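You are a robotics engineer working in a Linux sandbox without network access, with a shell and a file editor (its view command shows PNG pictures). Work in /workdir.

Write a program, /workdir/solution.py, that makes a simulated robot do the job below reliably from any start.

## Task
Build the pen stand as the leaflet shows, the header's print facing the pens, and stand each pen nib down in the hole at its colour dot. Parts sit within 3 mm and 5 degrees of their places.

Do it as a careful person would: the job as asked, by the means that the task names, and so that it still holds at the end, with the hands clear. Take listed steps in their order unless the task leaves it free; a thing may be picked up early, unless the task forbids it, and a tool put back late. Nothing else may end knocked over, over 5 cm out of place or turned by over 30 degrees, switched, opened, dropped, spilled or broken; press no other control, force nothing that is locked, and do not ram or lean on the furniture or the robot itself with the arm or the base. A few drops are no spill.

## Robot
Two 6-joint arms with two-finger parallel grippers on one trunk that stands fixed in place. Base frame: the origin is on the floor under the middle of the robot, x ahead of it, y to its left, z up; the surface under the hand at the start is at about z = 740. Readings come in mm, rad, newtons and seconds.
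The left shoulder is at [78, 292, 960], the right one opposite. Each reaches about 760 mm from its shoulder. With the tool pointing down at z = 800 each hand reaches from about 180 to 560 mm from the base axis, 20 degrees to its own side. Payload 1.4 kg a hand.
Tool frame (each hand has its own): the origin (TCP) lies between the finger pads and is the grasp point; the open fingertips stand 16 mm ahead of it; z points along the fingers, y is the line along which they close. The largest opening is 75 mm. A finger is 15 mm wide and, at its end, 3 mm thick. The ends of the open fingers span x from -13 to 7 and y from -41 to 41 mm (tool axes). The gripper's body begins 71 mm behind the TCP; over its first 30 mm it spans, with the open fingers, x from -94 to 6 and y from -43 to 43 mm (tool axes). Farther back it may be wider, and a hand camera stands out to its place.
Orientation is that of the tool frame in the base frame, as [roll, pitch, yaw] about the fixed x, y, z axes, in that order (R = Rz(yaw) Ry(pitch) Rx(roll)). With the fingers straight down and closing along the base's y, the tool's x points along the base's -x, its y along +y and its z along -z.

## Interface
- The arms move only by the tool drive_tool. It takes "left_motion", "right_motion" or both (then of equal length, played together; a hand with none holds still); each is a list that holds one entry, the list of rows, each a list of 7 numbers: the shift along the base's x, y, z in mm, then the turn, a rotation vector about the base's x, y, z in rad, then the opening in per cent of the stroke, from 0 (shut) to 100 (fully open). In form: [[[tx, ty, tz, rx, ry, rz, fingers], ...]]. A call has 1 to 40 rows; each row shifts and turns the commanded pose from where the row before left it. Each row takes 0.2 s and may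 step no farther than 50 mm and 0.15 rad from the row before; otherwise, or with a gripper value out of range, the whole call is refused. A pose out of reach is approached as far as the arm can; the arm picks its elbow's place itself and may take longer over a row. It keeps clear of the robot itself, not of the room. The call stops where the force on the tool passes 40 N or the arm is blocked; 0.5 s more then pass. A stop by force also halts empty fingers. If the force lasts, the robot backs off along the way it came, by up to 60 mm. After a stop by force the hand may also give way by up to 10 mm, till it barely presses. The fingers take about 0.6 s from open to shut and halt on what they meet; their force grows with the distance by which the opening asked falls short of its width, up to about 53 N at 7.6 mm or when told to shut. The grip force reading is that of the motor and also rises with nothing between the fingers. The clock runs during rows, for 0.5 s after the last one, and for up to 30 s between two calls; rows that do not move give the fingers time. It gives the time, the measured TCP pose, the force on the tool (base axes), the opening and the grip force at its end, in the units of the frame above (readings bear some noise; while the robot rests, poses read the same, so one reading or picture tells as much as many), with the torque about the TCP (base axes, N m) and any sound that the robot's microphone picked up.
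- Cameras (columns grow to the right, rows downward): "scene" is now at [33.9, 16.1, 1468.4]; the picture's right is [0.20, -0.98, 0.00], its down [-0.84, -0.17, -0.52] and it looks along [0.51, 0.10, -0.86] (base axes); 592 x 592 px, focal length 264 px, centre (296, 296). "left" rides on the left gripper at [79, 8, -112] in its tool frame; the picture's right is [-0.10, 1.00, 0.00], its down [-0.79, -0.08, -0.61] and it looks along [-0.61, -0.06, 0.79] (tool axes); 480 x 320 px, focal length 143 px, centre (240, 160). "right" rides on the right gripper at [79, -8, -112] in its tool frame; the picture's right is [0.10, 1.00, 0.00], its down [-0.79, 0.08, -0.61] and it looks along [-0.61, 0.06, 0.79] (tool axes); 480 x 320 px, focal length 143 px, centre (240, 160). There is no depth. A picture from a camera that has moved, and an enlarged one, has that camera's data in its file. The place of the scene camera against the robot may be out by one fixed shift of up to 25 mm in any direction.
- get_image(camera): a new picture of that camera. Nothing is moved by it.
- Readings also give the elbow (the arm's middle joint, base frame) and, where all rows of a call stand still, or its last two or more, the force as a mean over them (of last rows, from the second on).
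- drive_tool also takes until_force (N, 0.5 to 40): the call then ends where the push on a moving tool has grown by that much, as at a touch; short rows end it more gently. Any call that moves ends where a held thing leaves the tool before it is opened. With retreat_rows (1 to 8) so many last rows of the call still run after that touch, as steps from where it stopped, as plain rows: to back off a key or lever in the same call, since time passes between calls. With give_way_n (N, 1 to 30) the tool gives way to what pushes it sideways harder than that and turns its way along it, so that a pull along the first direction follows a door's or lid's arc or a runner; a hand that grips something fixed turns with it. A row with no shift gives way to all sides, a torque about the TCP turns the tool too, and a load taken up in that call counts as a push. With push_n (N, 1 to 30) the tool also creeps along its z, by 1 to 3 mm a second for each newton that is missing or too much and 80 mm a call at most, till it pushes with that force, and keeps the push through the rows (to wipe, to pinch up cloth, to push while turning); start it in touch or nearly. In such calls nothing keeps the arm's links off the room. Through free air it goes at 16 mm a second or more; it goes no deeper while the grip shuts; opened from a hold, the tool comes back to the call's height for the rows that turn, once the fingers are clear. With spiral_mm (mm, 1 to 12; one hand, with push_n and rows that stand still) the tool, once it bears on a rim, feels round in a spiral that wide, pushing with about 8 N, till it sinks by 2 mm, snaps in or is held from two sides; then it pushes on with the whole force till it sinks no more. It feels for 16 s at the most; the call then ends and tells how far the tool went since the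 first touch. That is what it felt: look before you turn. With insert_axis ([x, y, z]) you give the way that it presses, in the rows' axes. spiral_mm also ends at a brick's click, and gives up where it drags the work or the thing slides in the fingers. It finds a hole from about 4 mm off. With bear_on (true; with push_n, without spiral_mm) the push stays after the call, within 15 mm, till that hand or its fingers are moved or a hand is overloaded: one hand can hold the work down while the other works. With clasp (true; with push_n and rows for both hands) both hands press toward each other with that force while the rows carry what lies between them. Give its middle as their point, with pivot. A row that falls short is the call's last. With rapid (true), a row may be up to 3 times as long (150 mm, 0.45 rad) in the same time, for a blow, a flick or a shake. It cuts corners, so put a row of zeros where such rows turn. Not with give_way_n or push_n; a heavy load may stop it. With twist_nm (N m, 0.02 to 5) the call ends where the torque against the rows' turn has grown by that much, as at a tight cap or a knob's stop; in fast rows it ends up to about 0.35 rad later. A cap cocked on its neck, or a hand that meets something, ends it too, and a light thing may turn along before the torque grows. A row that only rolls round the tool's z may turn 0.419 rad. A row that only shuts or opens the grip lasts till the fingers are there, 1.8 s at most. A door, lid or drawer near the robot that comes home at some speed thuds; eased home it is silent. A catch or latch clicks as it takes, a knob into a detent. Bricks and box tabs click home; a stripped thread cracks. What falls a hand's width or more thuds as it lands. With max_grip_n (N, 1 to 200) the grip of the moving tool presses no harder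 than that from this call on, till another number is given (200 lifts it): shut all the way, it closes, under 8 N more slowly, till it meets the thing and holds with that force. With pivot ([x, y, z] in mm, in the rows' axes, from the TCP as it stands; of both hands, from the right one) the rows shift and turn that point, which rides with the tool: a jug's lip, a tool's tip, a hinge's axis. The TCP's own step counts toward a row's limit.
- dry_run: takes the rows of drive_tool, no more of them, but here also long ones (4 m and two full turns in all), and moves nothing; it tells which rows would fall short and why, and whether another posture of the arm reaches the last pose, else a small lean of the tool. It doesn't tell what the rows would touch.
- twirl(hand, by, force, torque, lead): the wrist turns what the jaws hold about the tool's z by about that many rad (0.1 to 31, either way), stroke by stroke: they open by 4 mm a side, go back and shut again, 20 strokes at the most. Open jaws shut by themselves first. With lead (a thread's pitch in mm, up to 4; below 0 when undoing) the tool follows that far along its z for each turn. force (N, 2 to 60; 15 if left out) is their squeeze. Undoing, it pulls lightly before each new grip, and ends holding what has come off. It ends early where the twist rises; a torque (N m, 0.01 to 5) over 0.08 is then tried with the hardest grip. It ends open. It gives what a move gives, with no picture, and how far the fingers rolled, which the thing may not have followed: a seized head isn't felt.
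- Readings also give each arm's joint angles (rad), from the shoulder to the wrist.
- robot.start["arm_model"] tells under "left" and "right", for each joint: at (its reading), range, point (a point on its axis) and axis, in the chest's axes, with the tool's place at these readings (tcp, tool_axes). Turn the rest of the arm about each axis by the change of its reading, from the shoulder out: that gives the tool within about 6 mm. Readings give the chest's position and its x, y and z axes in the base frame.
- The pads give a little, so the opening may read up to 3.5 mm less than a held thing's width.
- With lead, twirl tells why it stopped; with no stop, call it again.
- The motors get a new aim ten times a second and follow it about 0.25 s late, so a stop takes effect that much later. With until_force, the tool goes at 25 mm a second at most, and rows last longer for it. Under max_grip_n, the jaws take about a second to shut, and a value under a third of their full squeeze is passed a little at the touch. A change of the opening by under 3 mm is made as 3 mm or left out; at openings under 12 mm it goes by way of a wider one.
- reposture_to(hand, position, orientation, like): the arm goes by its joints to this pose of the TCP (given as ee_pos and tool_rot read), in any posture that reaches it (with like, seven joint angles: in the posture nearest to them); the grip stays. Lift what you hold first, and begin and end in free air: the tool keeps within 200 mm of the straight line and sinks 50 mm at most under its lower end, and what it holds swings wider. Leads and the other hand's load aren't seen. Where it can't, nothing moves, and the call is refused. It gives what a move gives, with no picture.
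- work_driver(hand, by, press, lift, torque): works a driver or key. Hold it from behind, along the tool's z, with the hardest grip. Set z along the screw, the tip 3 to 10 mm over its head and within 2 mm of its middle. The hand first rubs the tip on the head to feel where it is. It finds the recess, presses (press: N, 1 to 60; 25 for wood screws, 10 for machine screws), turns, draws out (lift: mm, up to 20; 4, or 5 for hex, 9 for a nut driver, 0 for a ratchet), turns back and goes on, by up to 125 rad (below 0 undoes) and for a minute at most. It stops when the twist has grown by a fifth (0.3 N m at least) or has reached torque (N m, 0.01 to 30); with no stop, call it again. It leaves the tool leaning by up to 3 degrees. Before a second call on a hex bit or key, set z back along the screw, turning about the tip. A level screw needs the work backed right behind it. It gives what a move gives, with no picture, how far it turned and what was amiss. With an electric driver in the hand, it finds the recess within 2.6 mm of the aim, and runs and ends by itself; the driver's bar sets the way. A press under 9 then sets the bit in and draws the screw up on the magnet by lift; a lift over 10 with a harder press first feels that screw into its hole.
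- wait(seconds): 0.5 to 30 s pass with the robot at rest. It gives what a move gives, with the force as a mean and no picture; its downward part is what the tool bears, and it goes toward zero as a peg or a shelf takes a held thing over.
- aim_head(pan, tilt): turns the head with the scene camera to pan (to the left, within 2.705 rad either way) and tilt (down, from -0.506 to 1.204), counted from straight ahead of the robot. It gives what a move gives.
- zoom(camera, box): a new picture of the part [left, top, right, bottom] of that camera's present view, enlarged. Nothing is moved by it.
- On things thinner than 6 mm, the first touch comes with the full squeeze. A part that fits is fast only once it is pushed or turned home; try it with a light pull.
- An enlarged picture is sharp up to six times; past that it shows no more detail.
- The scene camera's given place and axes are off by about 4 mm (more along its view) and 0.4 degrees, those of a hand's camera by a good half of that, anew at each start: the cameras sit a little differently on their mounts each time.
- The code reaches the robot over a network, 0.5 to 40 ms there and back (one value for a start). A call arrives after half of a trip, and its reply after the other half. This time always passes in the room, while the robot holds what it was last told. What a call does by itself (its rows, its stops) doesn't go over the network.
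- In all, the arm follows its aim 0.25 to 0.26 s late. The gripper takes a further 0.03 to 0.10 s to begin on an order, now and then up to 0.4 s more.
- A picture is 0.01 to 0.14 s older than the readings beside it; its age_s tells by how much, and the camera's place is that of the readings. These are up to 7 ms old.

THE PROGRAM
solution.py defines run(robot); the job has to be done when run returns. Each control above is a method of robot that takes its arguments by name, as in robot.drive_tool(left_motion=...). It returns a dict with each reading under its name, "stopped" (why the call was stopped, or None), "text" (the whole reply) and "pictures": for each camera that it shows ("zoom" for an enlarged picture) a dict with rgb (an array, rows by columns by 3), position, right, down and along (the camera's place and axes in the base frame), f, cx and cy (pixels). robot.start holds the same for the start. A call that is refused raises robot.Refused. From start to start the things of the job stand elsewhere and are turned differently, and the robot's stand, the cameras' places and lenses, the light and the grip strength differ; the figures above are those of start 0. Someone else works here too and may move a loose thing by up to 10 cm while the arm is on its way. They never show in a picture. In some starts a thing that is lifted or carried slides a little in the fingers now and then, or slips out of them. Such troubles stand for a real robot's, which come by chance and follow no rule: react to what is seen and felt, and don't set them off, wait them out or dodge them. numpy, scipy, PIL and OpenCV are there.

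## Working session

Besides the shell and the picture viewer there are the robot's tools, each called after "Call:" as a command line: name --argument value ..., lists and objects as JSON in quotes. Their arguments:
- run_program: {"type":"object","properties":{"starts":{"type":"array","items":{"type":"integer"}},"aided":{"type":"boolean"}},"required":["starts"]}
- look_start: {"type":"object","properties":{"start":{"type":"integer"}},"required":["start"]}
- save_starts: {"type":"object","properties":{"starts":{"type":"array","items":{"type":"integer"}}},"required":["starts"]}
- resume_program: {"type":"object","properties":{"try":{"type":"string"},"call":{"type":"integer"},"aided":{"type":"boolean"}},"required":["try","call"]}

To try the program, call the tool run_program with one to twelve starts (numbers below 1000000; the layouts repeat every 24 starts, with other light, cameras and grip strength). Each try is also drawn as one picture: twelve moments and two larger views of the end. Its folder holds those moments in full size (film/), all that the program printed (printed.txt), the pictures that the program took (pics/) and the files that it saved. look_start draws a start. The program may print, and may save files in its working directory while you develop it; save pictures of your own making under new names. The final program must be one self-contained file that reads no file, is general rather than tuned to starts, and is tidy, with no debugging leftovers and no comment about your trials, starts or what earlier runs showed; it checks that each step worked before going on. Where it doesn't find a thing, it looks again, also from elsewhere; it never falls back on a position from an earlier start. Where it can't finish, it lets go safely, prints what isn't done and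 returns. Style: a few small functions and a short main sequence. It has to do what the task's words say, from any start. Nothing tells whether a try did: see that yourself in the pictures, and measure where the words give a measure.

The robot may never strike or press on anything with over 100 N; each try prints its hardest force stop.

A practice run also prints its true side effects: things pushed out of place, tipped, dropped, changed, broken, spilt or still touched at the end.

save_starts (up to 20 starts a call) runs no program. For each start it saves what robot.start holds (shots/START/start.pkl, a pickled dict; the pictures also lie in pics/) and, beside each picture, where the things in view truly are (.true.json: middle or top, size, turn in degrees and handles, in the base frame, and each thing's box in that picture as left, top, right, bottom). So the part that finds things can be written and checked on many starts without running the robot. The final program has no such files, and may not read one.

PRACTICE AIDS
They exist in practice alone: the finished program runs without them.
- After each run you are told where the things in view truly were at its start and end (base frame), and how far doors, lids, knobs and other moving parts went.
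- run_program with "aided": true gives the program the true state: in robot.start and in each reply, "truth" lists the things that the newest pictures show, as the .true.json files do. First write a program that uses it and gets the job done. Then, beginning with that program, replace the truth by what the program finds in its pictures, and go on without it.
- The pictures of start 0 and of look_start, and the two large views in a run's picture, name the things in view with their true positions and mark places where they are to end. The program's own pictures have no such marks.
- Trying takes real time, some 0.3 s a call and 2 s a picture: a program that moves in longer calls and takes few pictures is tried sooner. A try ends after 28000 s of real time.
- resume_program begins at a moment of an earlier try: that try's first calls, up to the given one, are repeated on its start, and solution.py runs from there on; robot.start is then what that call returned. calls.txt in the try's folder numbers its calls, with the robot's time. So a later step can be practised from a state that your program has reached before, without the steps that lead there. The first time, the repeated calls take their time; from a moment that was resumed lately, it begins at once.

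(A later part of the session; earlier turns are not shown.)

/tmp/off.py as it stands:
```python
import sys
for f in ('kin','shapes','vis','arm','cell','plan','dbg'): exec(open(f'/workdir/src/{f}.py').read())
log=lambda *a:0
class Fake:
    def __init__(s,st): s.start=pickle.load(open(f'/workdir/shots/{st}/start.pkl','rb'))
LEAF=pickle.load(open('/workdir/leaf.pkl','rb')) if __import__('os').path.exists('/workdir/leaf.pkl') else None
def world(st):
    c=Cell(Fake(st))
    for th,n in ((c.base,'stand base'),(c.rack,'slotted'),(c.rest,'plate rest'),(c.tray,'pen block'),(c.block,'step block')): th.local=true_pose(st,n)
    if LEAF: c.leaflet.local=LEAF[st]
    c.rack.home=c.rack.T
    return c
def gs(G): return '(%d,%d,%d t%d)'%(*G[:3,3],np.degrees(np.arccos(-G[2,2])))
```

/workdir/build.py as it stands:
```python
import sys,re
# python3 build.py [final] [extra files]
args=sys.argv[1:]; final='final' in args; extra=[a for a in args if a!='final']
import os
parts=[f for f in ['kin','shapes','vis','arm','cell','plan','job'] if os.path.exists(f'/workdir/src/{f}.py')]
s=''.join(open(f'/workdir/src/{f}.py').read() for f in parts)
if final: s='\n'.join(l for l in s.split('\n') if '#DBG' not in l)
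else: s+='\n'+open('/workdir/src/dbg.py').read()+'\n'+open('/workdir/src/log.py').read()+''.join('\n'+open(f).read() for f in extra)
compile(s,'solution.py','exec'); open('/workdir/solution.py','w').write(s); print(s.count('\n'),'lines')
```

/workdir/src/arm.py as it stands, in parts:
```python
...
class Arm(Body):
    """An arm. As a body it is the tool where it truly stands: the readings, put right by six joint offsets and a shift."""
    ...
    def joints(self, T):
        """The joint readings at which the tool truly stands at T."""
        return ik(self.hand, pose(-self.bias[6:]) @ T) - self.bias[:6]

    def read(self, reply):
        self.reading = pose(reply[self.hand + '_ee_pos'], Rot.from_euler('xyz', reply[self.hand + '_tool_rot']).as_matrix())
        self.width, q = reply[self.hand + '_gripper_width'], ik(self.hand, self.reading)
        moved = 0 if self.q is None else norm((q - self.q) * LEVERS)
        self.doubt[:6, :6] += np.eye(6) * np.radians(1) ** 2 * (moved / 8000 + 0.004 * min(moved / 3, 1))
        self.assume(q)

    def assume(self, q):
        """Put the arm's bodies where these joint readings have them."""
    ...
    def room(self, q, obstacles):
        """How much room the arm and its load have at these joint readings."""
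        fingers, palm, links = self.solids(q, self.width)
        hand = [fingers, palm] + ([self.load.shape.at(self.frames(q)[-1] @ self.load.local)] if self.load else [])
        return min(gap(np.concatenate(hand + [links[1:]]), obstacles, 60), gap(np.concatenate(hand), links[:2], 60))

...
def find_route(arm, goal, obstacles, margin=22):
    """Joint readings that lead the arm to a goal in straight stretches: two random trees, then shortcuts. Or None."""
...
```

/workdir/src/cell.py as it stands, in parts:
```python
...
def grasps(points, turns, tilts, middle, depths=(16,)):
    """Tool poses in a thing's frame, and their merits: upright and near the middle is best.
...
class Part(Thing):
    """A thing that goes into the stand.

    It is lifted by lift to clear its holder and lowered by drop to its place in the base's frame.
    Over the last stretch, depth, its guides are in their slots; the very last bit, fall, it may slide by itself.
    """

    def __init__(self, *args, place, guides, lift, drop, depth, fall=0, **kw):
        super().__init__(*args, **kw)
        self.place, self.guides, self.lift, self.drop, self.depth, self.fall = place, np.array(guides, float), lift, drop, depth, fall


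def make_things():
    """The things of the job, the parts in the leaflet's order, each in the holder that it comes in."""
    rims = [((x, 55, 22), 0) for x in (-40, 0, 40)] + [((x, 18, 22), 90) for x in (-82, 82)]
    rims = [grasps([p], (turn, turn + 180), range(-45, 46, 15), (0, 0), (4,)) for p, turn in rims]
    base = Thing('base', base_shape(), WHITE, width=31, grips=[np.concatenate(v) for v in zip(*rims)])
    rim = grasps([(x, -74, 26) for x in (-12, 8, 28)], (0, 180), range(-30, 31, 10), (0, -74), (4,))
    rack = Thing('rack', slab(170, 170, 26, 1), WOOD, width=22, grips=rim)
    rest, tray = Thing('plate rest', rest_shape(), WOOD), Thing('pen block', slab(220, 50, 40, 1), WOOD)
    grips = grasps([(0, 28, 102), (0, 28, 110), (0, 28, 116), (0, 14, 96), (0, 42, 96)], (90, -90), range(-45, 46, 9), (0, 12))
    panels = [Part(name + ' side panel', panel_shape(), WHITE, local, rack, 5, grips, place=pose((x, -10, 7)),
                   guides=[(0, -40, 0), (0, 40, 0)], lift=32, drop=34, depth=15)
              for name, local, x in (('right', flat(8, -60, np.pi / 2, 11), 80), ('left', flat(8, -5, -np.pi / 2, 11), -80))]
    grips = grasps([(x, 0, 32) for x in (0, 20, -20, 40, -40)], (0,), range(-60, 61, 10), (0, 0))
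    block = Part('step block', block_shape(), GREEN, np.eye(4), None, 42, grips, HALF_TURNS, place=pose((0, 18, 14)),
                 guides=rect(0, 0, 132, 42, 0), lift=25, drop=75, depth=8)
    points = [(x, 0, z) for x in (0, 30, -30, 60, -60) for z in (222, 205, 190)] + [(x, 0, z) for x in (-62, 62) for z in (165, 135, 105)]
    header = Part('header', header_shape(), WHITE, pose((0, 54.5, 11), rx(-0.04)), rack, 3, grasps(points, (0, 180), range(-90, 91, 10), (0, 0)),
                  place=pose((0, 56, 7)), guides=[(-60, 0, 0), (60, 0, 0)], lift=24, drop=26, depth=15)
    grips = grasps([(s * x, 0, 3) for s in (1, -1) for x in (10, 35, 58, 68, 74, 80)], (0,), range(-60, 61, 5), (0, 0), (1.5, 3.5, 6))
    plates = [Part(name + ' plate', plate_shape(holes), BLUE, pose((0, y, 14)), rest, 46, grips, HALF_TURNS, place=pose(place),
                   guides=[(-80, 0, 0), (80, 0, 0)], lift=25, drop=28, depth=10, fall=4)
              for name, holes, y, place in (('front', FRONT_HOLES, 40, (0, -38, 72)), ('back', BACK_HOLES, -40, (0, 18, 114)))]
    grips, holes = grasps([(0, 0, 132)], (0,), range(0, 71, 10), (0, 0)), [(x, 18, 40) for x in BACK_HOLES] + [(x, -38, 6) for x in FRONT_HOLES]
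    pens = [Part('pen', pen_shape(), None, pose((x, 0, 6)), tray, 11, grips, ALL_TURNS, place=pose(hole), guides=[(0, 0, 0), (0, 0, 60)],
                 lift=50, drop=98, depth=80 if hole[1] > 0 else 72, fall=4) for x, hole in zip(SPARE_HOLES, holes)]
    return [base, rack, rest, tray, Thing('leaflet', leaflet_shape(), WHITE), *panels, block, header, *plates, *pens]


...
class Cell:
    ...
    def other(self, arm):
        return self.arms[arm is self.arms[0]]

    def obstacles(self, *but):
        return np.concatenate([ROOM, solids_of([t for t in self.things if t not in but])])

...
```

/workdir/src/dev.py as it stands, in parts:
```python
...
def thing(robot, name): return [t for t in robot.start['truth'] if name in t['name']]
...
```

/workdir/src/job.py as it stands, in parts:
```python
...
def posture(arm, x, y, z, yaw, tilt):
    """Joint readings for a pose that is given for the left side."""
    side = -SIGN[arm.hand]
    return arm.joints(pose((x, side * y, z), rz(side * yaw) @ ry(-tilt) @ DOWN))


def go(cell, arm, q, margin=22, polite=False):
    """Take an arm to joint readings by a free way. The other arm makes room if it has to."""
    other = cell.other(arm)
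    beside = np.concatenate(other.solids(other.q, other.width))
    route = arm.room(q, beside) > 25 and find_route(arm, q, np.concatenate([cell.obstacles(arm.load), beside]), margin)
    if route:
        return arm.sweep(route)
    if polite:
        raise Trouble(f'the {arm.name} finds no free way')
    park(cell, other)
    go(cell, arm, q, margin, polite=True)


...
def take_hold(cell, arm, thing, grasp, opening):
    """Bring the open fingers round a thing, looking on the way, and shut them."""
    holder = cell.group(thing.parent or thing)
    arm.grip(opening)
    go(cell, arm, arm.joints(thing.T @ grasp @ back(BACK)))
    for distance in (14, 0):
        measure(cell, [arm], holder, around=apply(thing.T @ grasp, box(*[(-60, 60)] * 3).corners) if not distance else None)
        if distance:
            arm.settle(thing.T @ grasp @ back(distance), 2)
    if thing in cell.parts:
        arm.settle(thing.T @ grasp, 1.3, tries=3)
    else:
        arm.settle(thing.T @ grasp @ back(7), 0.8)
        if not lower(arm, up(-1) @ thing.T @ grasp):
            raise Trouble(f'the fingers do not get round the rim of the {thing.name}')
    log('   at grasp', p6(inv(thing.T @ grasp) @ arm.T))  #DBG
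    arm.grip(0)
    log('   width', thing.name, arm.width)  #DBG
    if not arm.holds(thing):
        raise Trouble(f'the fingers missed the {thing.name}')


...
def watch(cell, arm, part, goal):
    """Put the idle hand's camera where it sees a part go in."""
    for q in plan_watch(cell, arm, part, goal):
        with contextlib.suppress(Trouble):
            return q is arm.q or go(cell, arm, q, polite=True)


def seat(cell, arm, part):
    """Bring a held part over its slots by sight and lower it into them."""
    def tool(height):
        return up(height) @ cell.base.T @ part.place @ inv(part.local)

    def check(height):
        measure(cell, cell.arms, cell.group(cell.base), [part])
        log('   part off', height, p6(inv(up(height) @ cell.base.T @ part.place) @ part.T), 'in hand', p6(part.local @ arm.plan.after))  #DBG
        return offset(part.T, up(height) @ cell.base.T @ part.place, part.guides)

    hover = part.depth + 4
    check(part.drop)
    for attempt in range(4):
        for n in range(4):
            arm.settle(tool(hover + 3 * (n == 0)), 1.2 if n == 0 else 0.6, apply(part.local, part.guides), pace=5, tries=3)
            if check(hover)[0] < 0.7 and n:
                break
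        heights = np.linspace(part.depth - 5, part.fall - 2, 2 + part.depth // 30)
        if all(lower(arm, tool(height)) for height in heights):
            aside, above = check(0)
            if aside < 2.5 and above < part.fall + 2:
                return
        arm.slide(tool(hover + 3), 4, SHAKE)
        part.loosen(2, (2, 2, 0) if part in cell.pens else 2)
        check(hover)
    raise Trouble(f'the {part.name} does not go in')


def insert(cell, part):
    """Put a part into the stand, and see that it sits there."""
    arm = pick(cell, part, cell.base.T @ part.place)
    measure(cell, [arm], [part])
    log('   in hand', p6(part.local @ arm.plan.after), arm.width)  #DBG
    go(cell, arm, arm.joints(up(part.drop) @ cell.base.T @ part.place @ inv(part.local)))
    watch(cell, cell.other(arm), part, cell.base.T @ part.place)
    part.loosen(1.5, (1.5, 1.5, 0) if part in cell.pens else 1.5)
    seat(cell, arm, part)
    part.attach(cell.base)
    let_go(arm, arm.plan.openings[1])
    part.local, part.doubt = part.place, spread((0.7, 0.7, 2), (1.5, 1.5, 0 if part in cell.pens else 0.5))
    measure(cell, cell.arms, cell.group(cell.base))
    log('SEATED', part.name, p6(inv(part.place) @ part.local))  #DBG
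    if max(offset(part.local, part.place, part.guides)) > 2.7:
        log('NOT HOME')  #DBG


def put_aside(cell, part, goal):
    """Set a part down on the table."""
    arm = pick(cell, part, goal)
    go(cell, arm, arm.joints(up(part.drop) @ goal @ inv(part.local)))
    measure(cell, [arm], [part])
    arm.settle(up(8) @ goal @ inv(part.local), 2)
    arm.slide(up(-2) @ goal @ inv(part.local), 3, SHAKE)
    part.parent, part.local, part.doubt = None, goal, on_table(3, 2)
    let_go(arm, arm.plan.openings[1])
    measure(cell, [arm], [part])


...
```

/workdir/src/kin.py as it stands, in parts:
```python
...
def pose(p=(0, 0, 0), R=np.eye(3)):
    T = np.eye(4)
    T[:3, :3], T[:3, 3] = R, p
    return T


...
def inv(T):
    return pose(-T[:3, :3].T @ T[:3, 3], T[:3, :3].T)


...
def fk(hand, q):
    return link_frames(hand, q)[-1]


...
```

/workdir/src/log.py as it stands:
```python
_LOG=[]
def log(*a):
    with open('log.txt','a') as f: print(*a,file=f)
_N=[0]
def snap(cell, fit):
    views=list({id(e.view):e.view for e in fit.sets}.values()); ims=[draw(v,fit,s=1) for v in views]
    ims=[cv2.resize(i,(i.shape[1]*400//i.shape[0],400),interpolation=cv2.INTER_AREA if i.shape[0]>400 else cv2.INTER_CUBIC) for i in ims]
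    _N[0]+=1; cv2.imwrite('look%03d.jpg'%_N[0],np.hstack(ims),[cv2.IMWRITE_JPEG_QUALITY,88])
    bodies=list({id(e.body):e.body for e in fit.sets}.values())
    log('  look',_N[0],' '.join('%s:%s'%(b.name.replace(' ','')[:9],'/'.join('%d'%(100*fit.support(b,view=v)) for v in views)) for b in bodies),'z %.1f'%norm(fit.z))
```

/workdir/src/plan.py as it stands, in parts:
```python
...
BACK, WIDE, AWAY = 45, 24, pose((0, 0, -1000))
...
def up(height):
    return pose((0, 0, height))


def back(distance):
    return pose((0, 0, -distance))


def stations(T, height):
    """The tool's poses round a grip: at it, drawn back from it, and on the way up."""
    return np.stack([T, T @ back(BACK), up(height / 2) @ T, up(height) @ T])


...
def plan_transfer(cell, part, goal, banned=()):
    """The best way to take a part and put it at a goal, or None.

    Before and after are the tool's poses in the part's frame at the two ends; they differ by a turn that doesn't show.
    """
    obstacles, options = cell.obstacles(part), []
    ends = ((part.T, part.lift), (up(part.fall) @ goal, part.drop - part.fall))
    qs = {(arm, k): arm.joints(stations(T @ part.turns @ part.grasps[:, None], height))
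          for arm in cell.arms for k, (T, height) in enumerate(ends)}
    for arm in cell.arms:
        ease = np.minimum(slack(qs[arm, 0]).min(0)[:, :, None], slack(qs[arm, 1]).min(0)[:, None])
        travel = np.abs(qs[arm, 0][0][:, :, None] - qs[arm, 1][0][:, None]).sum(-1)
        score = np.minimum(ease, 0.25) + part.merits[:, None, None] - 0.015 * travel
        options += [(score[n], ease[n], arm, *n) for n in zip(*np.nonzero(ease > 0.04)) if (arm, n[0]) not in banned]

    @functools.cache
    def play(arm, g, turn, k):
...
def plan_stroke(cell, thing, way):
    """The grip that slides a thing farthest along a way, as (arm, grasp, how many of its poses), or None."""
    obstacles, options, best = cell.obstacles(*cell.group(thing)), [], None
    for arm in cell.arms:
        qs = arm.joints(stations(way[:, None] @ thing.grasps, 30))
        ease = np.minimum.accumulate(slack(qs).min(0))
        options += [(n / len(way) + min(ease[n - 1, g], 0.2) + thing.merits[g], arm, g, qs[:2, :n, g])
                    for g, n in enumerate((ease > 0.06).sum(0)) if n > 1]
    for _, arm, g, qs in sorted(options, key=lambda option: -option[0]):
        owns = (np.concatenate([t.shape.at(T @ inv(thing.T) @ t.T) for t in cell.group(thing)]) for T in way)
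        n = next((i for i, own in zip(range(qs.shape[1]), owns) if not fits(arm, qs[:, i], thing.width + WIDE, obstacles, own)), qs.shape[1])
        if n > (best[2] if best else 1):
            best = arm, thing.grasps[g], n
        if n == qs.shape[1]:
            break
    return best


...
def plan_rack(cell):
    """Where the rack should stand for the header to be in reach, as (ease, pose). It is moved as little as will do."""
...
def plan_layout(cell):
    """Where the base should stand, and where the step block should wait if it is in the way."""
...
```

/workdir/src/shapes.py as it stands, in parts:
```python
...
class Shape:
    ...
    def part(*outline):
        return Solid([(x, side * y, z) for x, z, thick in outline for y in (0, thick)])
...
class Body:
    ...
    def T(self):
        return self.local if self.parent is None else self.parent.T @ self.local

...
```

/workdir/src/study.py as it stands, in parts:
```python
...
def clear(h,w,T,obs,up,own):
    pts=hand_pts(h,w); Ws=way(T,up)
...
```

View /tmp/a.jpg

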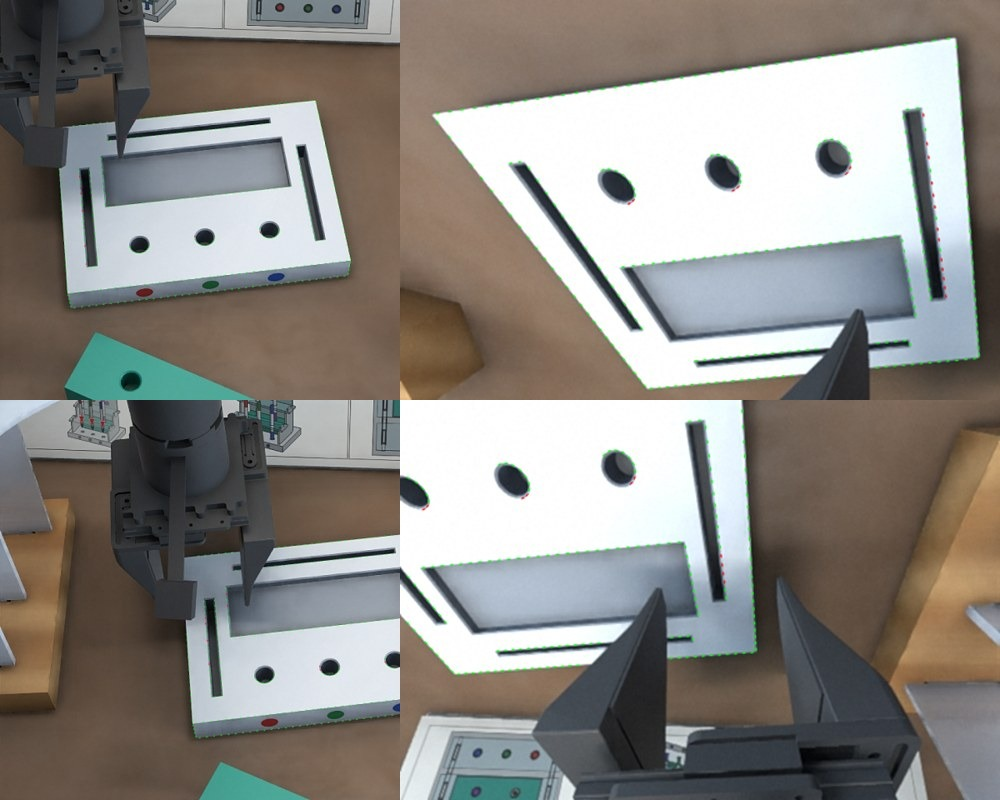

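```bash
cd /workdir; tail -4 runs/014_start23/calls.txt | cut -c1-400; python3 - <<'E'
s=open('/workdir/src/cell.py').read()
s=s.replace("range(-45, 46, 15), (0, 0), (4,)) for p, turn in rims]","range(-30, 31, 10), (0, 0), (6,)) for p, turn in rims]")
s=s.replace("(0, -74), (4,))","(0, -74), (8,))")
s=s.replace("It is lifted by lift to clear its holder and lowered by drop to its place in the base's frame.","It is lifted by lift to clear its holder, and comes to its place in the base's frame from the given approach.")
s=s.replace("place, guides, lift, drop, depth, fall=0","place, guides, lift, approach, depth, fall=0")
s=s.replace("self.lift, self.drop, self.depth, self.fall = place, np.array(guides, float), lift, drop, depth, fall","self.lift, self.approach = place, np.array(guides, float), lift, pose(approach)\n        self.depth, self.fall = depth, fall")
s=s.replace("lift=32, drop=34","lift=32, approach=(0, 0, 34)").replace("lift=25, drop=75","lift=25, approach=(0, 0, 122)").replace("lift=24, drop=26","lift=24, approach=(0, 10, 29)")
s=s.replace("lift=25, drop=28","lift=25, approach=(0, -12, 28)").replace("lift=50, drop=98","lift=50, approach=(0, 0, 98)")
open('/workdir/src/cell.py','w').write(s)
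s=open('/workdir/src/plan.py').read()
s=s.replace('''def stations(T, height):
    """The tool's poses round a grip: at it, drawn back from it, and on the way up."""
    return np.stack([T, T @ back(BACK), up(height / 2) @ T, up(height) @ T])''','''def stations(T, grasps, away):
    """The tool's poses round its grips on a thing at T: at them, drawn back from them, and as the thing is taken away."""
    return np.stack([T @ grasps, T @ grasps @ back(BACK), up(away[2, 3] / 2) @ T @ grasps, T @ away @ grasps])''')
s=s.replace("ends = ((part.T, part.lift), (up(part.fall) @ goal, part.drop - part.fall))","ends = ((part.T, up(part.lift)), (up(part.fall) @ goal, up(-part.fall) @ part.approach))")
s=s.replace("arm.joints(stations(T @ part.turns @ part.grasps[:, None], height))\n          for arm in cell.arms for k, (T, height) in","arm.joints(stations(T, part.turns @ part.grasps[:, None], away))\n          for arm in cell.arms for k, (T, away) in")
s=s.replace("stations(way[:, None] @ thing.grasps, 30)","stations(way[:, None], thing.grasps, up(30))")
open('/workdir/src/plan.py','w').write(s)
s=open('/workdir/src/job.py').read()
s=s.replace("up(part.drop) @ cell.base.T @ part.place @ inv(part.local)","cell.base.T @ part.place @ part.approach @ inv(part.local)")
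s=s.replace("up(part.drop) @ goal @ inv(part.local)","up(part.lift) @ goal @ inv(part.local)")
s=s.replace("check(part.drop)","check(part.approach[2, 3])")
s=s.replace("""    route = arm.room(q, beside) > 25 and find_route(arm, q, np.concatenate([cell.obstacles(arm.load), beside]), margin)
    if route:
        return arm.sweep(route)
""","""    obstacles = np.concatenate([cell.obstacles(arm.load), beside])
    for least in (margin, margin / 2)[:1 + polite] if arm.room(q, beside) > 25 else ():
        route = find_route(arm, q, obstacles, least)
        log('   route', arm.hand, route and len(route), least, round(arm.room(arm.q, obstacles)), round(arm.room(q, obstacles)))  #DBG
        if route:
            return arm.sweep(route)
""")
s=s.replace("up(-1) @ thing.T @ grasp","up(-1.5) @ thing.T @ grasp")
open('/workdir/src/job.py','w').write(s)
E
cat > /tmp/p5.py <<'E'
# dry simulation of all routes and viewpoints
exec(open('/tmp/off.py').read()); exec(open('/workdir/src/job.py').read())
def sweep(self,route): self.assume(route[-1]); self.aim=fk(self.hand,route[-1])
Arm.sweep=sweep
def setw(a,w): a.width=min(w,75); a.assume(a.q)
for st in map(int,sys.argv[1:]):
    L=[]; log=lambda *a:L.append(a)
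    c=world(st); T,W=plan_layout(c); t0=time.time()
    for a in c.arms: a.assume(posture(a,290,200,1060,-.2,.25))
    if W is not None: c.block.local=W
    c.base.local=T; s=''
    for p in c.parts:
        if p is c.header: c.rack.local=plan_rack(c)[1]
        goal=c.base.T@p.place; pl=plan_transfer(c,p,goal); a=pl.arm; L.clear(); t=time.time()
        try:
            setw(a,pl.openings[0]); go(c,a,a.joints(p.T@pl.before@back(BACK)))
            setw(a,p.width); a.assume(a.joints(up(p.lift)@p.T@pl.before)); p.parent,p.local,a.load=a,inv(pl.after),p
            go(c,a,a.joints(goal@p.approach@pl.after)); watch(c,c.other(a),p,goal)
        except Trouble as e: s+=' TROUBLE'
        s+=' | %s %s %.0fs'%(p.name[:3],' '.join('%s%s%s'%(l[1][0],l[2],'' if l[3]>=22 else '*') if 'route' in l[0] else 'w%d:%.2f'%(l[1],l[2][0]) for l in L),time.time()-t)
        p.parent,p.local,a.load=c.base,p.place,None; setw(a,pl.openings[1]); a.assume(a.joints(goal@pl.after@back(BACK)))
    print(st,'%.0fs'%(time.time()-t0),s,flush=True)
E
export OMP_NUM_THREADS=1 OPENBLAS_NUM_THREADS=1; (timeout 500 python3 /tmp/p5.py 1 12 0 > /tmp/o1 2>&1 &  timeout 500 python3 /tmp/p5.py 16 23 17 > /tmp/o2 2>&1; wait); cat /tmp/o1 /tmp/o2
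```

```text
22 46.2 s zoom
23 48.5 s drive_tool
24 51.1 s drive_tool
25 52.0 s drive_tool
1 10s  | rig l1 l4 w7:0.34 r1 1s | lef l3 l3 w9:0.36 r1 1s | ste r1 l3 l3 w7:0.23 r1 1s | hea l4 r2 r2 w15:0.36 l1 1s | fro r1 r3 w3:0.19 l1 1s | bac r3 r2 w31:0.20 l3 1s | pen r4 l2 r3 w11:0.28 l1 1s | pen r3 r4 w9:0.28 1s | pen r3 r4 w12:0.28 1s | pen r2 r2 w8:0.26 1s | pen r2 r4 w6:0.27 1s
12 11s  | rig r1 r4 w8:0.32 l1 1s | lef l3 l3 w7:0.35 r1 1s | ste l3 r1 r4 w5:0.37 l2 1s | hea l3 r2 l2 w10:0.34 r2 1s | fro r3 lNone l2* r3 w3:0.20 l1 2s | bac r3 r2 w28:0.22 l2 1s | pen r3 l1 r3 w14:0.28 l1 1s | pen r2 r2 w6:0.28 1s | pen r2 r2 w12:0.21 1s | pen r2 r2 w13:0.25 1s | pen r3 r3 w11:0.27 1s
0 9s  | rig l2 l3 w7:0.35 r1 1s | lef l3 l2 w13:0.33 r1 1s | ste r1 l3 l3 w8:0.28 r3 1s | hea l3 r3 r3 w15:0.35 l1 1s | fro r2 r3 w9:0.13 1s | bac r2 r3 w26:0.22 1s | pen r3 r2 w14:0.21 1s | pen r2 r2 w10:0.24 1s | pen r2 r2 w15:0.20 1s | pen r3 r2 w11:0.24 1s | pen r4 r2 w9:0.29 l1 1s
16 10s  | rig l1 r2 r3 w7:0.33 l2 1s | lef l2 l3 w9:0.38 r1 1s | ste r1 l3 l2 w10:0.28 r1 1s | hea l3 l2 w10:0.32 r1 1s | fro r2 lNone l2* r3 w4:0.23 l1 2s | bac r2 r2 w29:0.22 l1 1s | pen r2 l1 r4 w14:0.28 l1 1s | pen r3 r2 w8:0.24 1s | pen r3 r2 w10:0.28 1s | pen r2 r3 w10:0.33 1s | pen r4 r4 w10:0.24 1s
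23 9s  | rig l1 l2 w6:0.35 r1 1s | lef l4 l2 w10:0.33 r1 1s | ste r1 l3 l4 w6:0.29 r1 1s | hea l5 l2 w15:0.30 r1 1s | fro r1 l2 r2 w11:0.15 l1 1s | bac r3 r3 w29:0.19 l2 1s | pen r2 l2 r3 w12:0.28 l1 1s | pen r2 r2 w8:0.26 1s | pen r2 r2 w15:0.27 l1 1s | pen r3 r3 w13:0.24 1s | pen r2 r2 w11:0.27 1s
17 10s  | rig l1 r2 r4 w7:0.33 l2 1s | lef l3 r2 l3 w7:0.36 r1 1s | ste r1 l3 r2 w6:0.25 l3 1s | hea l3 r3 r2 w15:0.39 l1 1s | fro r2 l1 r3 w2:0.20 l1 1s | bac r3 r2 w28:0.23 l2 1s | pen r3 l1 r3 w8:0.31 l1 1s | pen r4 r3 w7:0.28 1s | pen r3 r3 w10:0.31 l1 1s | pen r2 r3 w10:0.26 1s | pen r3 r2 w8:0.31 1s
```

```bash
cd /workdir; python3 build.py
```

```text
1459 lines
```

Call:
run_program --starts '[1,12,16,23,17]'

```text
start 1: the program crashed; ended at 355 s after 250 calls; force stops 0; side effects: stand step is still touched; picture: runs/015_start1/film.png
truly, at the start (base frame, mm): pen stand base middle [458.0, 37.0, 751.0], turned -44.0 degrees; side panel middle [362.0, 300.0, 809.0], turned -9.0 degrees; side panel middle [416.0, 290.0, 809.0], turned 171.0 degrees; header board middle [482.0, 289.0, 871.0], turned -99.0 degrees; step block middle [287.0, -64.0, 763.0], turned 101.0 degrees; three-hole plate middle [385.0, -282.0, 757.0], turned -91.0 degrees; two-hole plate middle [305.0, -280.0, 757.0], turned -91.0 degrees; stick pen middle [562.0, -133.0, 820.0], turned -105.0 degrees; stick pen middle [551.0, -173.0, 820.0], turned -105.0 degrees; stick pen middle [541.0, -214.0, 820.0], turned -105.0 degrees; stick pen middle [530.0, -255.0, 820.0], turned -105.0 degrees; stick pen middle [519.0, -295.0, 820.0], turned -105.0 degrees; plate rest middle [345.0, -281.0, 747.0], turned -91.0 degrees; pen block middle [541.0, -212.0, 760.0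], turned -105.0 degrees; slotted block middle [422.0, 298.0, 753.0], turned -99.0 degrees
truly, at the end (base frame, mm): pen stand base middle [399.0, 21.0, 751.0], turned -85.0 degrees; side panel middle [398.0, -60.0, 805.0], turned -85.0 degrees; side panel middle [383.0, 100.0, 805.0], turned -84.0 degrees; header board middle [482.0, 289.0, 871.0], turned -99.0 degrees; step block middle [417.0, 22.0, 792.0], turned 95.0 degrees; three-hole plate middle [385.0, -282.0, 757.0], turned -91.0 degrees; two-hole plate middle [305.0, -280.0, 757.0], turned -91.0 degrees; stick pen middle [562.0, -133.0, 820.0], turned -105.0 degrees; stick pen middle [551.0, -173.0, 820.0], turned -105.0 degrees; stick pen middle [541.0, -214.0, 820.0], turned -105.0 degrees; stick pen middle [530.0, -255.0, 820.0], turned -105.0 degrees; stick pen middle [519.0, -295.0, 820.0], turned -105.0 degrees; pen block middle [541.0, -212.0, 760.0], turned -105.0 degrees; plate rest middle [345.0, -281.0, 747.0], turned -91.0 degrees; slotted block middle [422.0, 298.0, 753.0], turned -99.0 degrees; leaflet middle [731.0, 25.0, 873.0], turned -83.0 degrees
Traceback (most recent call last):
  File "solution.py", line 1413, in run
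    insert(cell, part)
    ~~~~~~^^^^^^^^^^^^
  File "solution.py", line 1360, in insert
    seat(cell, arm, part)
    ~~~~^^^^^^^^^^^^^^^^^
  File "solution.py", line 1349, in seat
    raise Trouble(f'the {part.name} does not go in')
<run_path>.Trouble: the step block does not go in

start 12: the program crashed; ended at 34 s after 19 calls; force stops 0; side effects: none; picture: runs/015_start12/film.png
truly, at the start (base frame, mm): pen stand base middle [501.0, -52.0, 751.0], turned -115.0 degrees; side panel middle [353.0, 162.0, 809.0], turned 27.0 degrees; side panel middle [402.0, 186.0, 809.0], turned -153.0 degrees; header board middle [456.0, 224.0, 871.0], turned -63.0 degrees; step block middle [300.0, -44.0, 763.0], turned 156.0 degrees; three-hole plate middle [398.0, -330.0, 757.0], turned -87.0 degrees; two-hole plate middle [318.0, -335.0, 757.0], turned -87.0 degrees; stick pen middle [491.0, -305.0, 820.0], turned -88.0 degrees; stick pen middle [493.0, -347.0, 820.0], turned -88.0 degrees; stick pen middle [495.0, -389.0, 820.0], turned -88.0 degrees; stick pen middle [497.0, -431.0, 820.0], turned -88.0 degrees; stick pen middle [499.0, -473.0, 820.0], turned -88.0 degrees; slotted block middle [403.0, 196.0, 753.0], turned -63.0 degrees; plate rest middle [358.0, -333.0, 747.0], turned -87.0 degrees; pen block middle [495.0, -387.0, 760.0], turned -87.0 degrees
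truly, at the end (base frame, mm): pen stand base middle [500.0, -146.0, 751.0], turned -116.0 degrees; side panel middle [353.0, 162.0, 809.0], turned 27.0 degrees; side panel middle [402.0, 186.0, 809.0], turned -153.0 degrees; header board middle [456.0, 224.0, 871.0], turned -63.0 degrees; step block middle [300.0, -44.0, 763.0], turned 156.0 degrees; three-hole plate middle [398.0, -330.0, 757.0], turned -87.0 degrees; two-hole plate middle [318.0, -335.0, 757.0], turned -87.0 degrees; stick pen middle [491.0, -305.0, 820.0], turned -88.0 degrees; stick pen middle [493.0, -347.0, 820.0], turned -88.0 degrees; stick pen middle [495.0, -389.0, 820.0], turned -88.0 degrees; stick pen middle [497.0, -431.0, 820.0], turned -88.0 degrees; stick pen middle [499.0, -473.0, 820.0], turned -88.0 degrees; leaflet middle [727.0, -72.0, 873.0], turned -92.0 degrees; pen block middle [495.0, -387.0, 760.0], turned -87.0 degrees; plate rest middle [358.0, -333.0, 747.0], turned -87.0 degrees; slotted block middle [403.0, 196.0, 753.0], turned -63.0 degrees
Traceback (most recent call last):
  File "solution.py", line 1409, in run
    slide(cell, cell.base, spot)
    ~~~~~^^^^^^^^^^^^^^^^^^^^^^^
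  File "solution.py", line 1287, in slide
    take_hold(cell, arm, thing, grasp, thing.width + (WIDE if thing is cell.base else 5))
    ~~~~~~~~~^^^^^^^^^^^^^^^^^^^^^^^^^^^^^^^^^^^^^^^^^^^^^^^^^^^^^^^^^^^^^^^^^^^^^^^^^^^^
  File "solution.py", line 1250, in take_hold
    measure(cell, [arm], holder, around=apply(thing.T @ grasp, box(*[(-60, 60)] * 3).corners) if not distance else None)
    ~~~~~~~^^^^^^^^^^^^^^^^^^^^^^^^^^^^^^^^^^^^^^^^^^^^^^^^^^^^^^^^^^^^^^^^^^^^^^^^^^^^^^^^^^^^^^^^^^^^^^^^^^^^^^^^^^^^^
  File "solution.py", line 1224, in measure
    raise Trouble(f'the {group[0].name} is not where it was')
<run_path>.Trouble: the base is not where it was

start 16: the program crashed; ended at 397 s after 283 calls; force stops 0; side effects: stand step is still touched; picture: runs/015_start16/film.png
truly, at the start (base frame, mm): pen stand base middle [453.0, -60.0, 751.0], turned -103.0 degrees; side panel middle [354.0, 207.0, 809.0], turned 13.0 degrees; side panel middle [408.0, 217.0, 809.0], turned -167.0 degrees; header board middle [469.0, 241.0, 871.0], turned -77.0 degrees; step block middle [268.0, -125.0, 763.0], turned 31.0 degrees; three-hole plate middle [339.0, -319.0, 757.0], turned -84.0 degrees; two-hole plate middle [259.0, -327.0, 757.0], turned -84.0 degrees; stick pen middle [461.0, -311.0, 820.0], turned -95.0 degrees; stick pen middle [457.0, -353.0, 820.0], turned -95.0 degrees; stick pen middle [453.0, -394.0, 820.0], turned -95.0 degrees; stick pen middle [449.0, -436.0, 820.0], turned -95.0 degrees; stick pen middle [445.0, -478.0, 820.0], turned -96.0 degrees; plate rest middle [299.0, -323.0, 747.0], turned -84.0 degrees; slotted block middle [411.0, 227.0, 753.0], turned -77.0 degrees; pen block middle [453.0, -393.0, 760.0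], turned -95.0 degrees
truly, at the end (base frame, mm): pen stand base middle [419.0, -43.0, 751.0], turned -83.0 degrees; side panel middle [420.0, -123.0, 805.0], turned -84.0 degrees; side panel middle [401.0, 35.0, 805.0], turned -83.0 degrees; header board middle [470.0, 241.0, 871.0], turned -77.0 degrees; step block middle [437.0, -40.0, 791.0], turned 97.0 degrees; three-hole plate middle [339.0, -319.0, 757.0], turned -84.0 degrees; two-hole plate middle [259.0, -327.0, 757.0], turned -84.0 degrees; stick pen middle [461.0, -311.0, 820.0], turned -95.0 degrees; stick pen middle [457.0, -353.0, 820.0], turned -95.0 degrees; stick pen middle [453.0, -394.0, 820.0], turned -95.0 degrees; stick pen middle [449.0, -436.0, 820.0], turned -95.0 degrees; stick pen middle [445.0, -478.0, 820.0], turned -96.0 degrees; leaflet middle [718.0, -142.0, 873.0], turned -102.0 degrees; pen block middle [453.0, -393.0, 760.0], turned -95.0 degrees; slotted block middle [411.0, 227.0, 753.0], turned -77.0 degrees; plate rest middle [299.0, -323.0, 747.0], turned -84.0 degrees
Traceback (most recent call last):
  File "solution.py", line 1413, in run
    insert(cell, part)
    ~~~~~~^^^^^^^^^^^^
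  File "solution.py", line 1360, in insert
    seat(cell, arm, part)
    ~~~~^^^^^^^^^^^^^^^^^
  File "solution.py", line 1349, in seat
    raise Trouble(f'the {part.name} does not go in')
<run_path>.Trouble: the step block does not go in

start 23: the program crashed; ended at 241 s after 166 calls; force stops 0; side effects: none; picture: runs/015_start23/film.png
truly, at the start (base frame, mm): pen stand base middle [489.0, 49.0, 751.0], turned -78.0 degrees; side panel middle [430.0, 313.0, 809.0], turned 7.0 degrees; side panel middle [485.0, 318.0, 809.0], turned -173.0 degrees; header board middle [549.0, 335.0, 871.0], turned -83.0 degrees; step block middle [319.0, 50.0, 763.0], turned -110.0 degrees; three-hole plate middle [381.0, -203.0, 757.0], turned -93.0 degrees; two-hole plate middle [301.0, -198.0, 757.0], turned -93.0 degrees; stick pen middle [557.0, -167.0, 820.0], turned -107.0 degrees; stick pen middle [544.0, -207.0, 820.0], turned -107.0 degrees; stick pen middle [519.0, -287.0, 820.0], turned -107.0 degrees; stick pen middle [507.0, -327.0, 820.0], turned -107.0 degrees; plate rest middle [341.0, -200.0, 747.0], turned -93.0 degrees; pen block middle [532.0, -245.0, 760.0], turned -107.0 degrees; slotted block middle [489.0, 327.0, 753.0], turned -83.0 degrees
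truly, at the end (base frame, mm): pen stand base middle [463.0, 73.0, 751.0], turned -84.0 degrees; side panel middle [462.0, -7.0, 805.0], turned -84.0 degrees; side panel middle [446.0, 152.0, 805.0], turned -84.0 degrees; header board middle [549.0, 335.0, 871.0], turned -83.0 degrees; step block middle [322.0, -58.0, 774.0], turned -125.0 degrees; three-hole plate middle [379.0, -204.0, 757.0], turned -96.0 degrees; two-hole plate middle [301.0, -198.0, 757.0], turned -93.0 degrees; stick pen middle [557.0, -167.0, 820.0], turned -107.0 degrees; stick pen middle [544.0, -207.0, 820.0], turned -107.0 degrees; stick pen middle [532.0, -247.0, 820.0], turned -107.0 degrees; stick pen middle [519.0, -287.0, 820.0], turned -107.0 degrees; stick pen middle [507.0, -327.0, 820.0], turned -107.0 degrees; plate rest middle [341.0, -201.0, 747.0], turned -94.0 degrees; pen block middle [532.0, -245.0, 760.0], turned -107.0 degrees; leaflet middle [742.0, 114.0, 873.0], turned -88.0 degrees
Traceback (most recent call last):
  File "solution.py", line 1413, in run
    insert(cell, part)
    ~~~~~~^^^^^^^^^^^^
  File "solution.py", line 1357, in insert
    go(cell, arm, arm.joints(cell.base.T @ part.place @ part.approach @ inv(part.local)))
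    ~~^^^^^^^^^^^^^^^^^^^^^^^^^^^^^^^^^^^^^^^^^^^^^^^^^^^^^^^^^^^^^^^^^^^^^^^^^^^^^^^^^^^
  File "solution.py", line 1184, in go
    return arm.sweep(route)
           ~~~~~~~~~^^^^^^^
  File "solution.py", line 674, in sweep
    self.play(path)
    ~~~~~~~~~^^^^^^
  File "solution.py", line 661, in play
    raise Trouble(f'the {self.name} stopped: {why}')
<run_path>.Trouble: the left hand stopped: stopped in row 7 (left hand): the held thing left the tool; the commanded pose is now the measured one

start 17: the program crashed; ended at 460 s after 302 calls; force stops 0; side effects: stand step is still touched; picture: runs/015_start17/film.png
truly, at the start (base frame, mm): pen stand base middle [441.0, -82.0, 751.0], turned 164.0 degrees; side panel middle [272.0, 164.0, 809.0], turned -14.0 degrees; side panel middle [325.0, 149.0, 809.0], turned 166.0 degrees; header board middle [390.0, 142.0, 871.0], turned -104.0 degrees; step block middle [222.0, -152.0, 763.0], turned -86.0 degrees; three-hole plate middle [319.0, -393.0, 757.0], turned -96.0 degrees; two-hole plate middle [240.0, -384.0, 757.0], turned -96.0 degrees; stick pen middle [517.0, -281.0, 820.0], turned -115.0 degrees; stick pen middle [500.0, -319.0, 820.0], turned -115.0 degrees; stick pen middle [482.0, -357.0, 820.0], turned -115.0 degrees; stick pen middle [465.0, -395.0, 820.0], turned -115.0 degrees; stick pen middle [447.0, -434.0, 820.0], turned -115.0 degrees; slotted block middle [332.0, 157.0, 753.0], turned -104.0 degrees; plate rest middle [279.0, -388.0, 747.0], turned -96.0 degrees; pen block middle [483.0, -356.0, 760.0], turned -115.0 degrees
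truly, at the end (base frame, mm): pen stand base middle [444.0, -92.0, 751.0], turned -83.0 degrees; side panel middle [444.0, -172.0, 805.0], turned -83.0 degrees; side panel middle [425.0, -14.0, 805.0], turned -84.0 degrees; header board middle [390.0, 142.0, 871.0], turned -104.0 degrees; step block middle [460.0, -88.0, 789.0], turned -83.0 degrees; three-hole plate middle [319.0, -393.0, 757.0], turned -96.0 degrees; two-hole plate middle [240.0, -384.0, 757.0], turned -96.0 degrees; stick pen middle [517.0, -281.0, 820.0], turned -115.0 degrees; stick pen middle [500.0, -319.0, 820.0], turned -115.0 degrees; stick pen middle [482.0, -357.0, 820.0], turned -115.0 degrees; stick pen middle [465.0, -395.0, 820.0], turned -115.0 degrees; stick pen middle [447.0, -434.0, 820.0], turned -115.0 degrees; leaflet middle [674.0, -118.0, 873.0], turned -89.0 degrees; slotted block middle [332.0, 157.0, 753.0], turned -104.0 degrees; pen block middle [483.0, -356.0, 760.0], turned -115.0 degrees; plate rest middle [279.0, -388.0, 747.0], turned -96.0 degrees
Traceback (most recent call last):
  File "solution.py", line 1413, in run
    insert(cell, part)
    ~~~~~~^^^^^^^^^^^^
  File "solution.py", line 1360, in insert
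    seat(cell, arm, part)
    ~~~~^^^^^^^^^^^^^^^^^
  File "solution.py", line 1349, in seat
    raise Trouble(f'the {part.name} does not go in')
<run_path>.Trouble: the step block does not go in
```

```bash
cd /workdir; grep -A75 "PICK step" runs/015_start1/log.txt | cut -c1-170; grep -A25 "PICK step" runs/015_start23/log.txt | cut -c1-170; tail -3 runs/015_start23/calls.txt
```

```text
PICK step block left 0.49 [  0.   0.  32.   0. 160.   0.] (92, 92)
   route right 1 30 60 60
   route left 3 22 34 16
  look 26 stepblock:83/82 z 1.3
    settle left [ 0.75  0.3   1.08  0.19  0.13 -0.15] 1.4 [0. 0. 0. 0. 0. 0.]
  look 27 stepblock:75/79 z 1.0
    settle left [ 0.86  0.49  0.6   0.3   0.14 -0.06] 1.2 [0. 0. 0. 0. 0. 0.]
   at grasp [ 0.86  0.49  0.6   0.3   0.14 -0.06]
   width step block 41.6
    settle left [ 5.15 -1.63  2.71  0.57  0.88 -0.2 ] 6.3 [0. 0. 0. 0. 0. 0.]
    settle left [ 2.68 -1.34  2.06  0.23  0.55 -0.29] 3.8 [ 0.05 -0.25 -0.1  -0.22  0.13  0.02]
  look 28 stepblock:87/83 z 1.1
   in hand [ 0.29 -0.09  0.15  0.03 -0.21 -0.18] 41.6
   route left 4 22 21 13
   watch 6 [np.float64(0.282), np.float64(0.283), np.float64(0.296)] False
   route right 1 22 60 49
  look 29 base:95/90/94 rightside:75/42/75 leftsidep:87/74/90 stepblock:87/84/80 z 3.0
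   part off 122.0 [ 1.08 -0.54 -3.99 -0.15  0.77 -0.26] in hand [ 0.1   0.06 -0.2  -0.17 -0.4  -0.22]
    settle left [ 3.73 -2.38  4.2   0.78  0.6  -0.24] 7.3 [0. 0. 0. 0. 0. 0.]
    settle left [ 2.93 -0.65  1.55  0.35  0.46 -0.13] 4.1 [ 0.02 -0.39  0.04 -0.22  0.05  0.03]
    settle left [ 0.6   0.    0.03  0.15  0.35 -0.34] 1.1 [ 0.09 -0.58  0.07 -0.41  0.01  0.11]
  look 30 base:95/83/94 rightside:81/43/76 leftsidep:85/77/76 stepblock:88/67/66 z 2.3
   part off 12 [-0.06  0.78  3.3  -0.59  0.18  0.38] in hand [ 0.18 -0.18 -0.11  0.06 -0.44 -0.23]
    settle left [ 0.51 -0.44  1.04  0.14  0.26  0.01] 1.6 [ 0.09 -0.58  0.07 -0.41  0.01  0.11]
    settle left [-0.52 -0.79  0.15  0.21  0.14 -0.09] 1.1 [ 0.05 -0.71  0.18 -0.53 -0.06  0.12]
    settle left [ 1.15 -1.25 -0.09 -0.04  0.11  0.18] 1.9 [-0.01 -0.8   0.36 -0.74 -0.05  0.05]
  look 31 base:95/82/94 rightside:77/35/77 leftsidep:83/75/80 stepblock:88/64/67 z 1.3
   part off 12 [ 0.26  0.24 -0.09 -0.04 -0.09 -0.22] in hand [ 0.24 -0.17  0.09  0.15 -0.38 -0.21]
    lower [-2.34  2.36 -3.35 -0.34 -0.22  0.05] 3.9
    lower [-2.49  2.46 -3.75 -0.52 -0.27  0.05] 4.4
    lower [-1.25 -1.   -3.04  0.19  0.09  0.05] 3.3
    lower [-1.17 -0.79 -3.07  0.19  0.09  0.05] 3.3
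  look 32 base:95/81/94 rightside:72/43/76 leftsidep:84/76/71 stepblock:86/69/70 z 1.5
   part off 12 [ 1.32  1.25  2.73 -0.03 -0.13  0.08] in hand [ 0.09 -0.23 -0.05  0.14 -0.41 -0.17]
    settle left [-0.24 -0.01  0.07  0.08 -0.01  0.  ] 0.3 [-0.03 -0.63  0.01 -0.58 -0.11  0.13]
  look 33 base:96/82/94 rightside:71/35/81 leftsidep:85/76/81 stepblock:88/69/70 z 2.1
   part off 12 [ 0.4   1.22  3.56 -0.26 -0.06  0.04] in hand [ 0.18 -0.24 -0.14  0.18 -0.36 -0.19]
    settle left [ 0.55 -0.53  1.67  0.02  0.02 -0.1 ] 1.9 [-0.03 -0.63  0.01 -0.58 -0.11  0.13]
    settle left [-1.33  0.22 -0.93  0.02  0.02 -0.1 ] 1.7 [-0.06 -0.7  -0.1  -0.41 -0.12  0.05]
    settle left [ 1.12 -0.14  0.7  -0.07  0.04  0.11] 1.4 [-0.09 -0.74  0.15 -0.63 -0.13 -0.04]
  look 34 base:96/82/94 rightside:77/35/78 leftsidep:84/77/76 stepblock:88/44/63 z 1.3
   part off 12 [ 0.26  1.28 -0.75  0.01 -0.04  0.01] in hand [ 0.17 -0.23 -0.05  0.2  -0.27 -0.21]
    settle left [-0.71  0.1  -0.15  0.03  0.03 -0.17] 0.8 [-0.08 -0.7  -0.06 -0.44 -0.17  0.04]
    settle left [-0.76  0.24 -1.11 -0.02 -0.13  0.05] 1.5 [-0.1  -0.76  0.11 -0.57 -0.17 -0.07]
    settle left [-0.52  0.35 -0.99 -0.03 -0.    0.16] 1.3 [-0.09 -0.69  0.15 -0.63 -0.13 -0.05]
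  look 35 base:96/81/94 rightside:75/35/81 leftsidep:84/74/80 stepblock:87/58/65 z 1.3
   part off 12 [ 0.85  1.87  1.29  0.02 -0.26  0.  ] in hand [ 0.16 -0.22 -0.07  0.16 -0.27 -0.21]
    settle left [ 0.59  0.03  0.73 -0.11  0.14 -0.18] 1.2 [-0.09 -0.65  0.23 -0.73 -0.14  0.04]
    settle left [-0.54 -1.13 -0.26 -0.02 -0.02  0.26] 1.5 [-0.11 -0.69  0.19 -0.66 -0.24 -0.07]
    settle left [ 0.61  0.38 -0.3   0.14  0.14 -0.12] 0.9 [-0.19 -0.57  0.02 -0.58 -0.26 -0.02]
  look 36 base:96/81/94 rightside:77/35/75 leftsidep:85/74/80 stepblock:87/60/64 z 1.4
   part off 12 [ 1.22  1.    0.39 -0.25 -0.1  -0.01] in hand [ 0.18 -0.2   0.01  0.15 -0.29 -0.2 ]
    lower [-1.93  1.25 -3.61 -0.39 -0.18 -0.  ] 4.1
    lower [-1.    2.96 -4.16 -0.52  0.01 -0.06] 4.3
  look 37 base:96/82/94 rightside:78/44/77 leftsidep:83/75/81 stepblock:86/69/65 z 1.1
   part off 12 [ 0.6   2.65  2.99 -0.11 -0.17  0.08] in hand [ 0.13 -0.28 -0.1   0.18 -0.32 -0.13]
    settle left [ 1.31  0.64  1.42  0.01 -0.08 -0.13] 2.1 [-0.13 -0.65  0.19 -0.79 -0.25 -0.  ]
    settle left [-0.57  0.22  0.3   0.04  0.03 -0.08] 0.7 [-0.05 -0.74  0.1  -0.61 -0.19  0.01]
  look 38 base:96/82/94 rightside:78/44/76 leftsidep:86/76/85 stepblock:87/69/65 z 1.7
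   part off 12 [ 0.87  2.01  3.07 -0.23 -0.    0.21] in hand [ 0.12 -0.23 -0.14  0.22 -0.27 -0.2 ]
    settle left [ 0.59 -0.18 -1.06 -0.   -0.01 -0.3 ] 1.4 [-0.05 -0.74  0.1  -0.61 -0.19  0.01]
    settle left [-0.56  0.08  0.06 -0.16 -0.04  0.08] 0.6 [ 0.01 -0.63  0.02 -0.64 -0.18 -0.1 ]
    settle left [ 0.6   0.34  0.94 -0.05  0.18  0.02] 1.4 [-0.04 -0.6  -0.04 -0.53 -0.23 -0.12]
  look 39 base:96/81/94 rightside:79/35/78 leftsidep:84/78/82 stepblock:87/53/66 z 0.8
   part off 12 [ 1.02  1.12 -0.58 -0.05  0.09  0.03] in hand [ 0.16 -0.16 -0.09  0.19 -0.23 -0.22]
    settle left [-1.3  -0.48 -0.58  0.06 -0.1   0.08] 1.7 [-0.04 -0.7   0.01 -0.52 -0.32 -0.1 ]
    settle left [ 0.25  0.03 -0.08 -0.02  0.14 -0.03] 0.4 [-0.1  -0.67  0.08 -0.6  -0.27 -0.12]
  look 40 base:96/81/94 rightside:79/35/75 leftsidep:87/76/84 stepblock:88/63/67 z 1.2
   part off 12 [ 1.33  0.44  0.45 -0.15 -0.02 -0.07] in hand [ 0.12 -0.22 -0.08  0.21 -0.19 -0.21]
    settle left [ 0.13 -0.13 -0.74  0.06  0.05  0.17] 0.9 [-0.1  -0.67  0.08 -0.6  -0.27 -0.12]
    settle left [-0.06 -1.19  0.21  0.21  0.03 -0.05] 1.4 [-0.09 -0.62  0.09 -0.7  -0.27 -0.01]
    settle left [-0.74  1.12 -1.05 -0.04  0.05  0.06] 1.8 [-0.13 -0.62  0.07 -0.78 -0.21 -0.04]
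  look 41 base:96/81/93 rightside:78/40/75 leftsidep:83/74/83 stepblock:87/64/64 z 0.8
   part off 12 [ 1.95  2.02  1.78  0.03 -0.18 -0.05] in hand [ 0.14 -0.23 -0.09  0.15 -0.25 -0.18]
    lower [ 1.18 -1.03 -0.48  0.12  0.09 -0.06] 0.0
    lower [ 1.18 -1.03 -0.48  0.12  0.09 -0.06] 0.0
PICK step block left 0.32 [  0.   0.  32.   0. 160.   0.] (92, 92)
   route right 1 30 60 60
   route left 3 22 33 16
  look 31 stepblock:84/76 z 1.8
    settle left [-0.73 -2.26 -0.3   0.14 -0.09 -0.14] 2.4 [0. 0. 0. 0. 0. 0.]
    settle left [-0.87 -1.01 -0.12  0.32  0.03  0.02] 1.4 [-0.08  0.18 -0.21  0.    0.07 -0.14]
  look 32 stepblock:82/73 z 1.1
    settle left [-0.29 -0.85 -0.24  0.06  0.21 -0.09] 0.9 [-0.08  0.18 -0.21  0.    0.07 -0.14]
   at grasp [-0.29 -0.85 -0.24  0.06  0.21 -0.09]
   width step block 41.6
    settle left [ 2.63 -3.24  1.24  0.71  0.54 -0.19] 4.6 [-0.08  0.18 -0.21  0.    0.07 -0.14]
    settle left [ 0.39 -1.84  2.07  0.43  0.14 -0.11] 2.9 [-0.07  0.04 -0.28 -0.3  -0.07 -0.08]
  look 33 stepblock:90/82 z 1.2
   in hand [-0.57  0.11  0.33  0.09 -0.66  0.19] 41.6
   route left 2 22 23 12
164 238.5 s zoom
165 238.5 s zoom
166 240.6 s drive_tool
```

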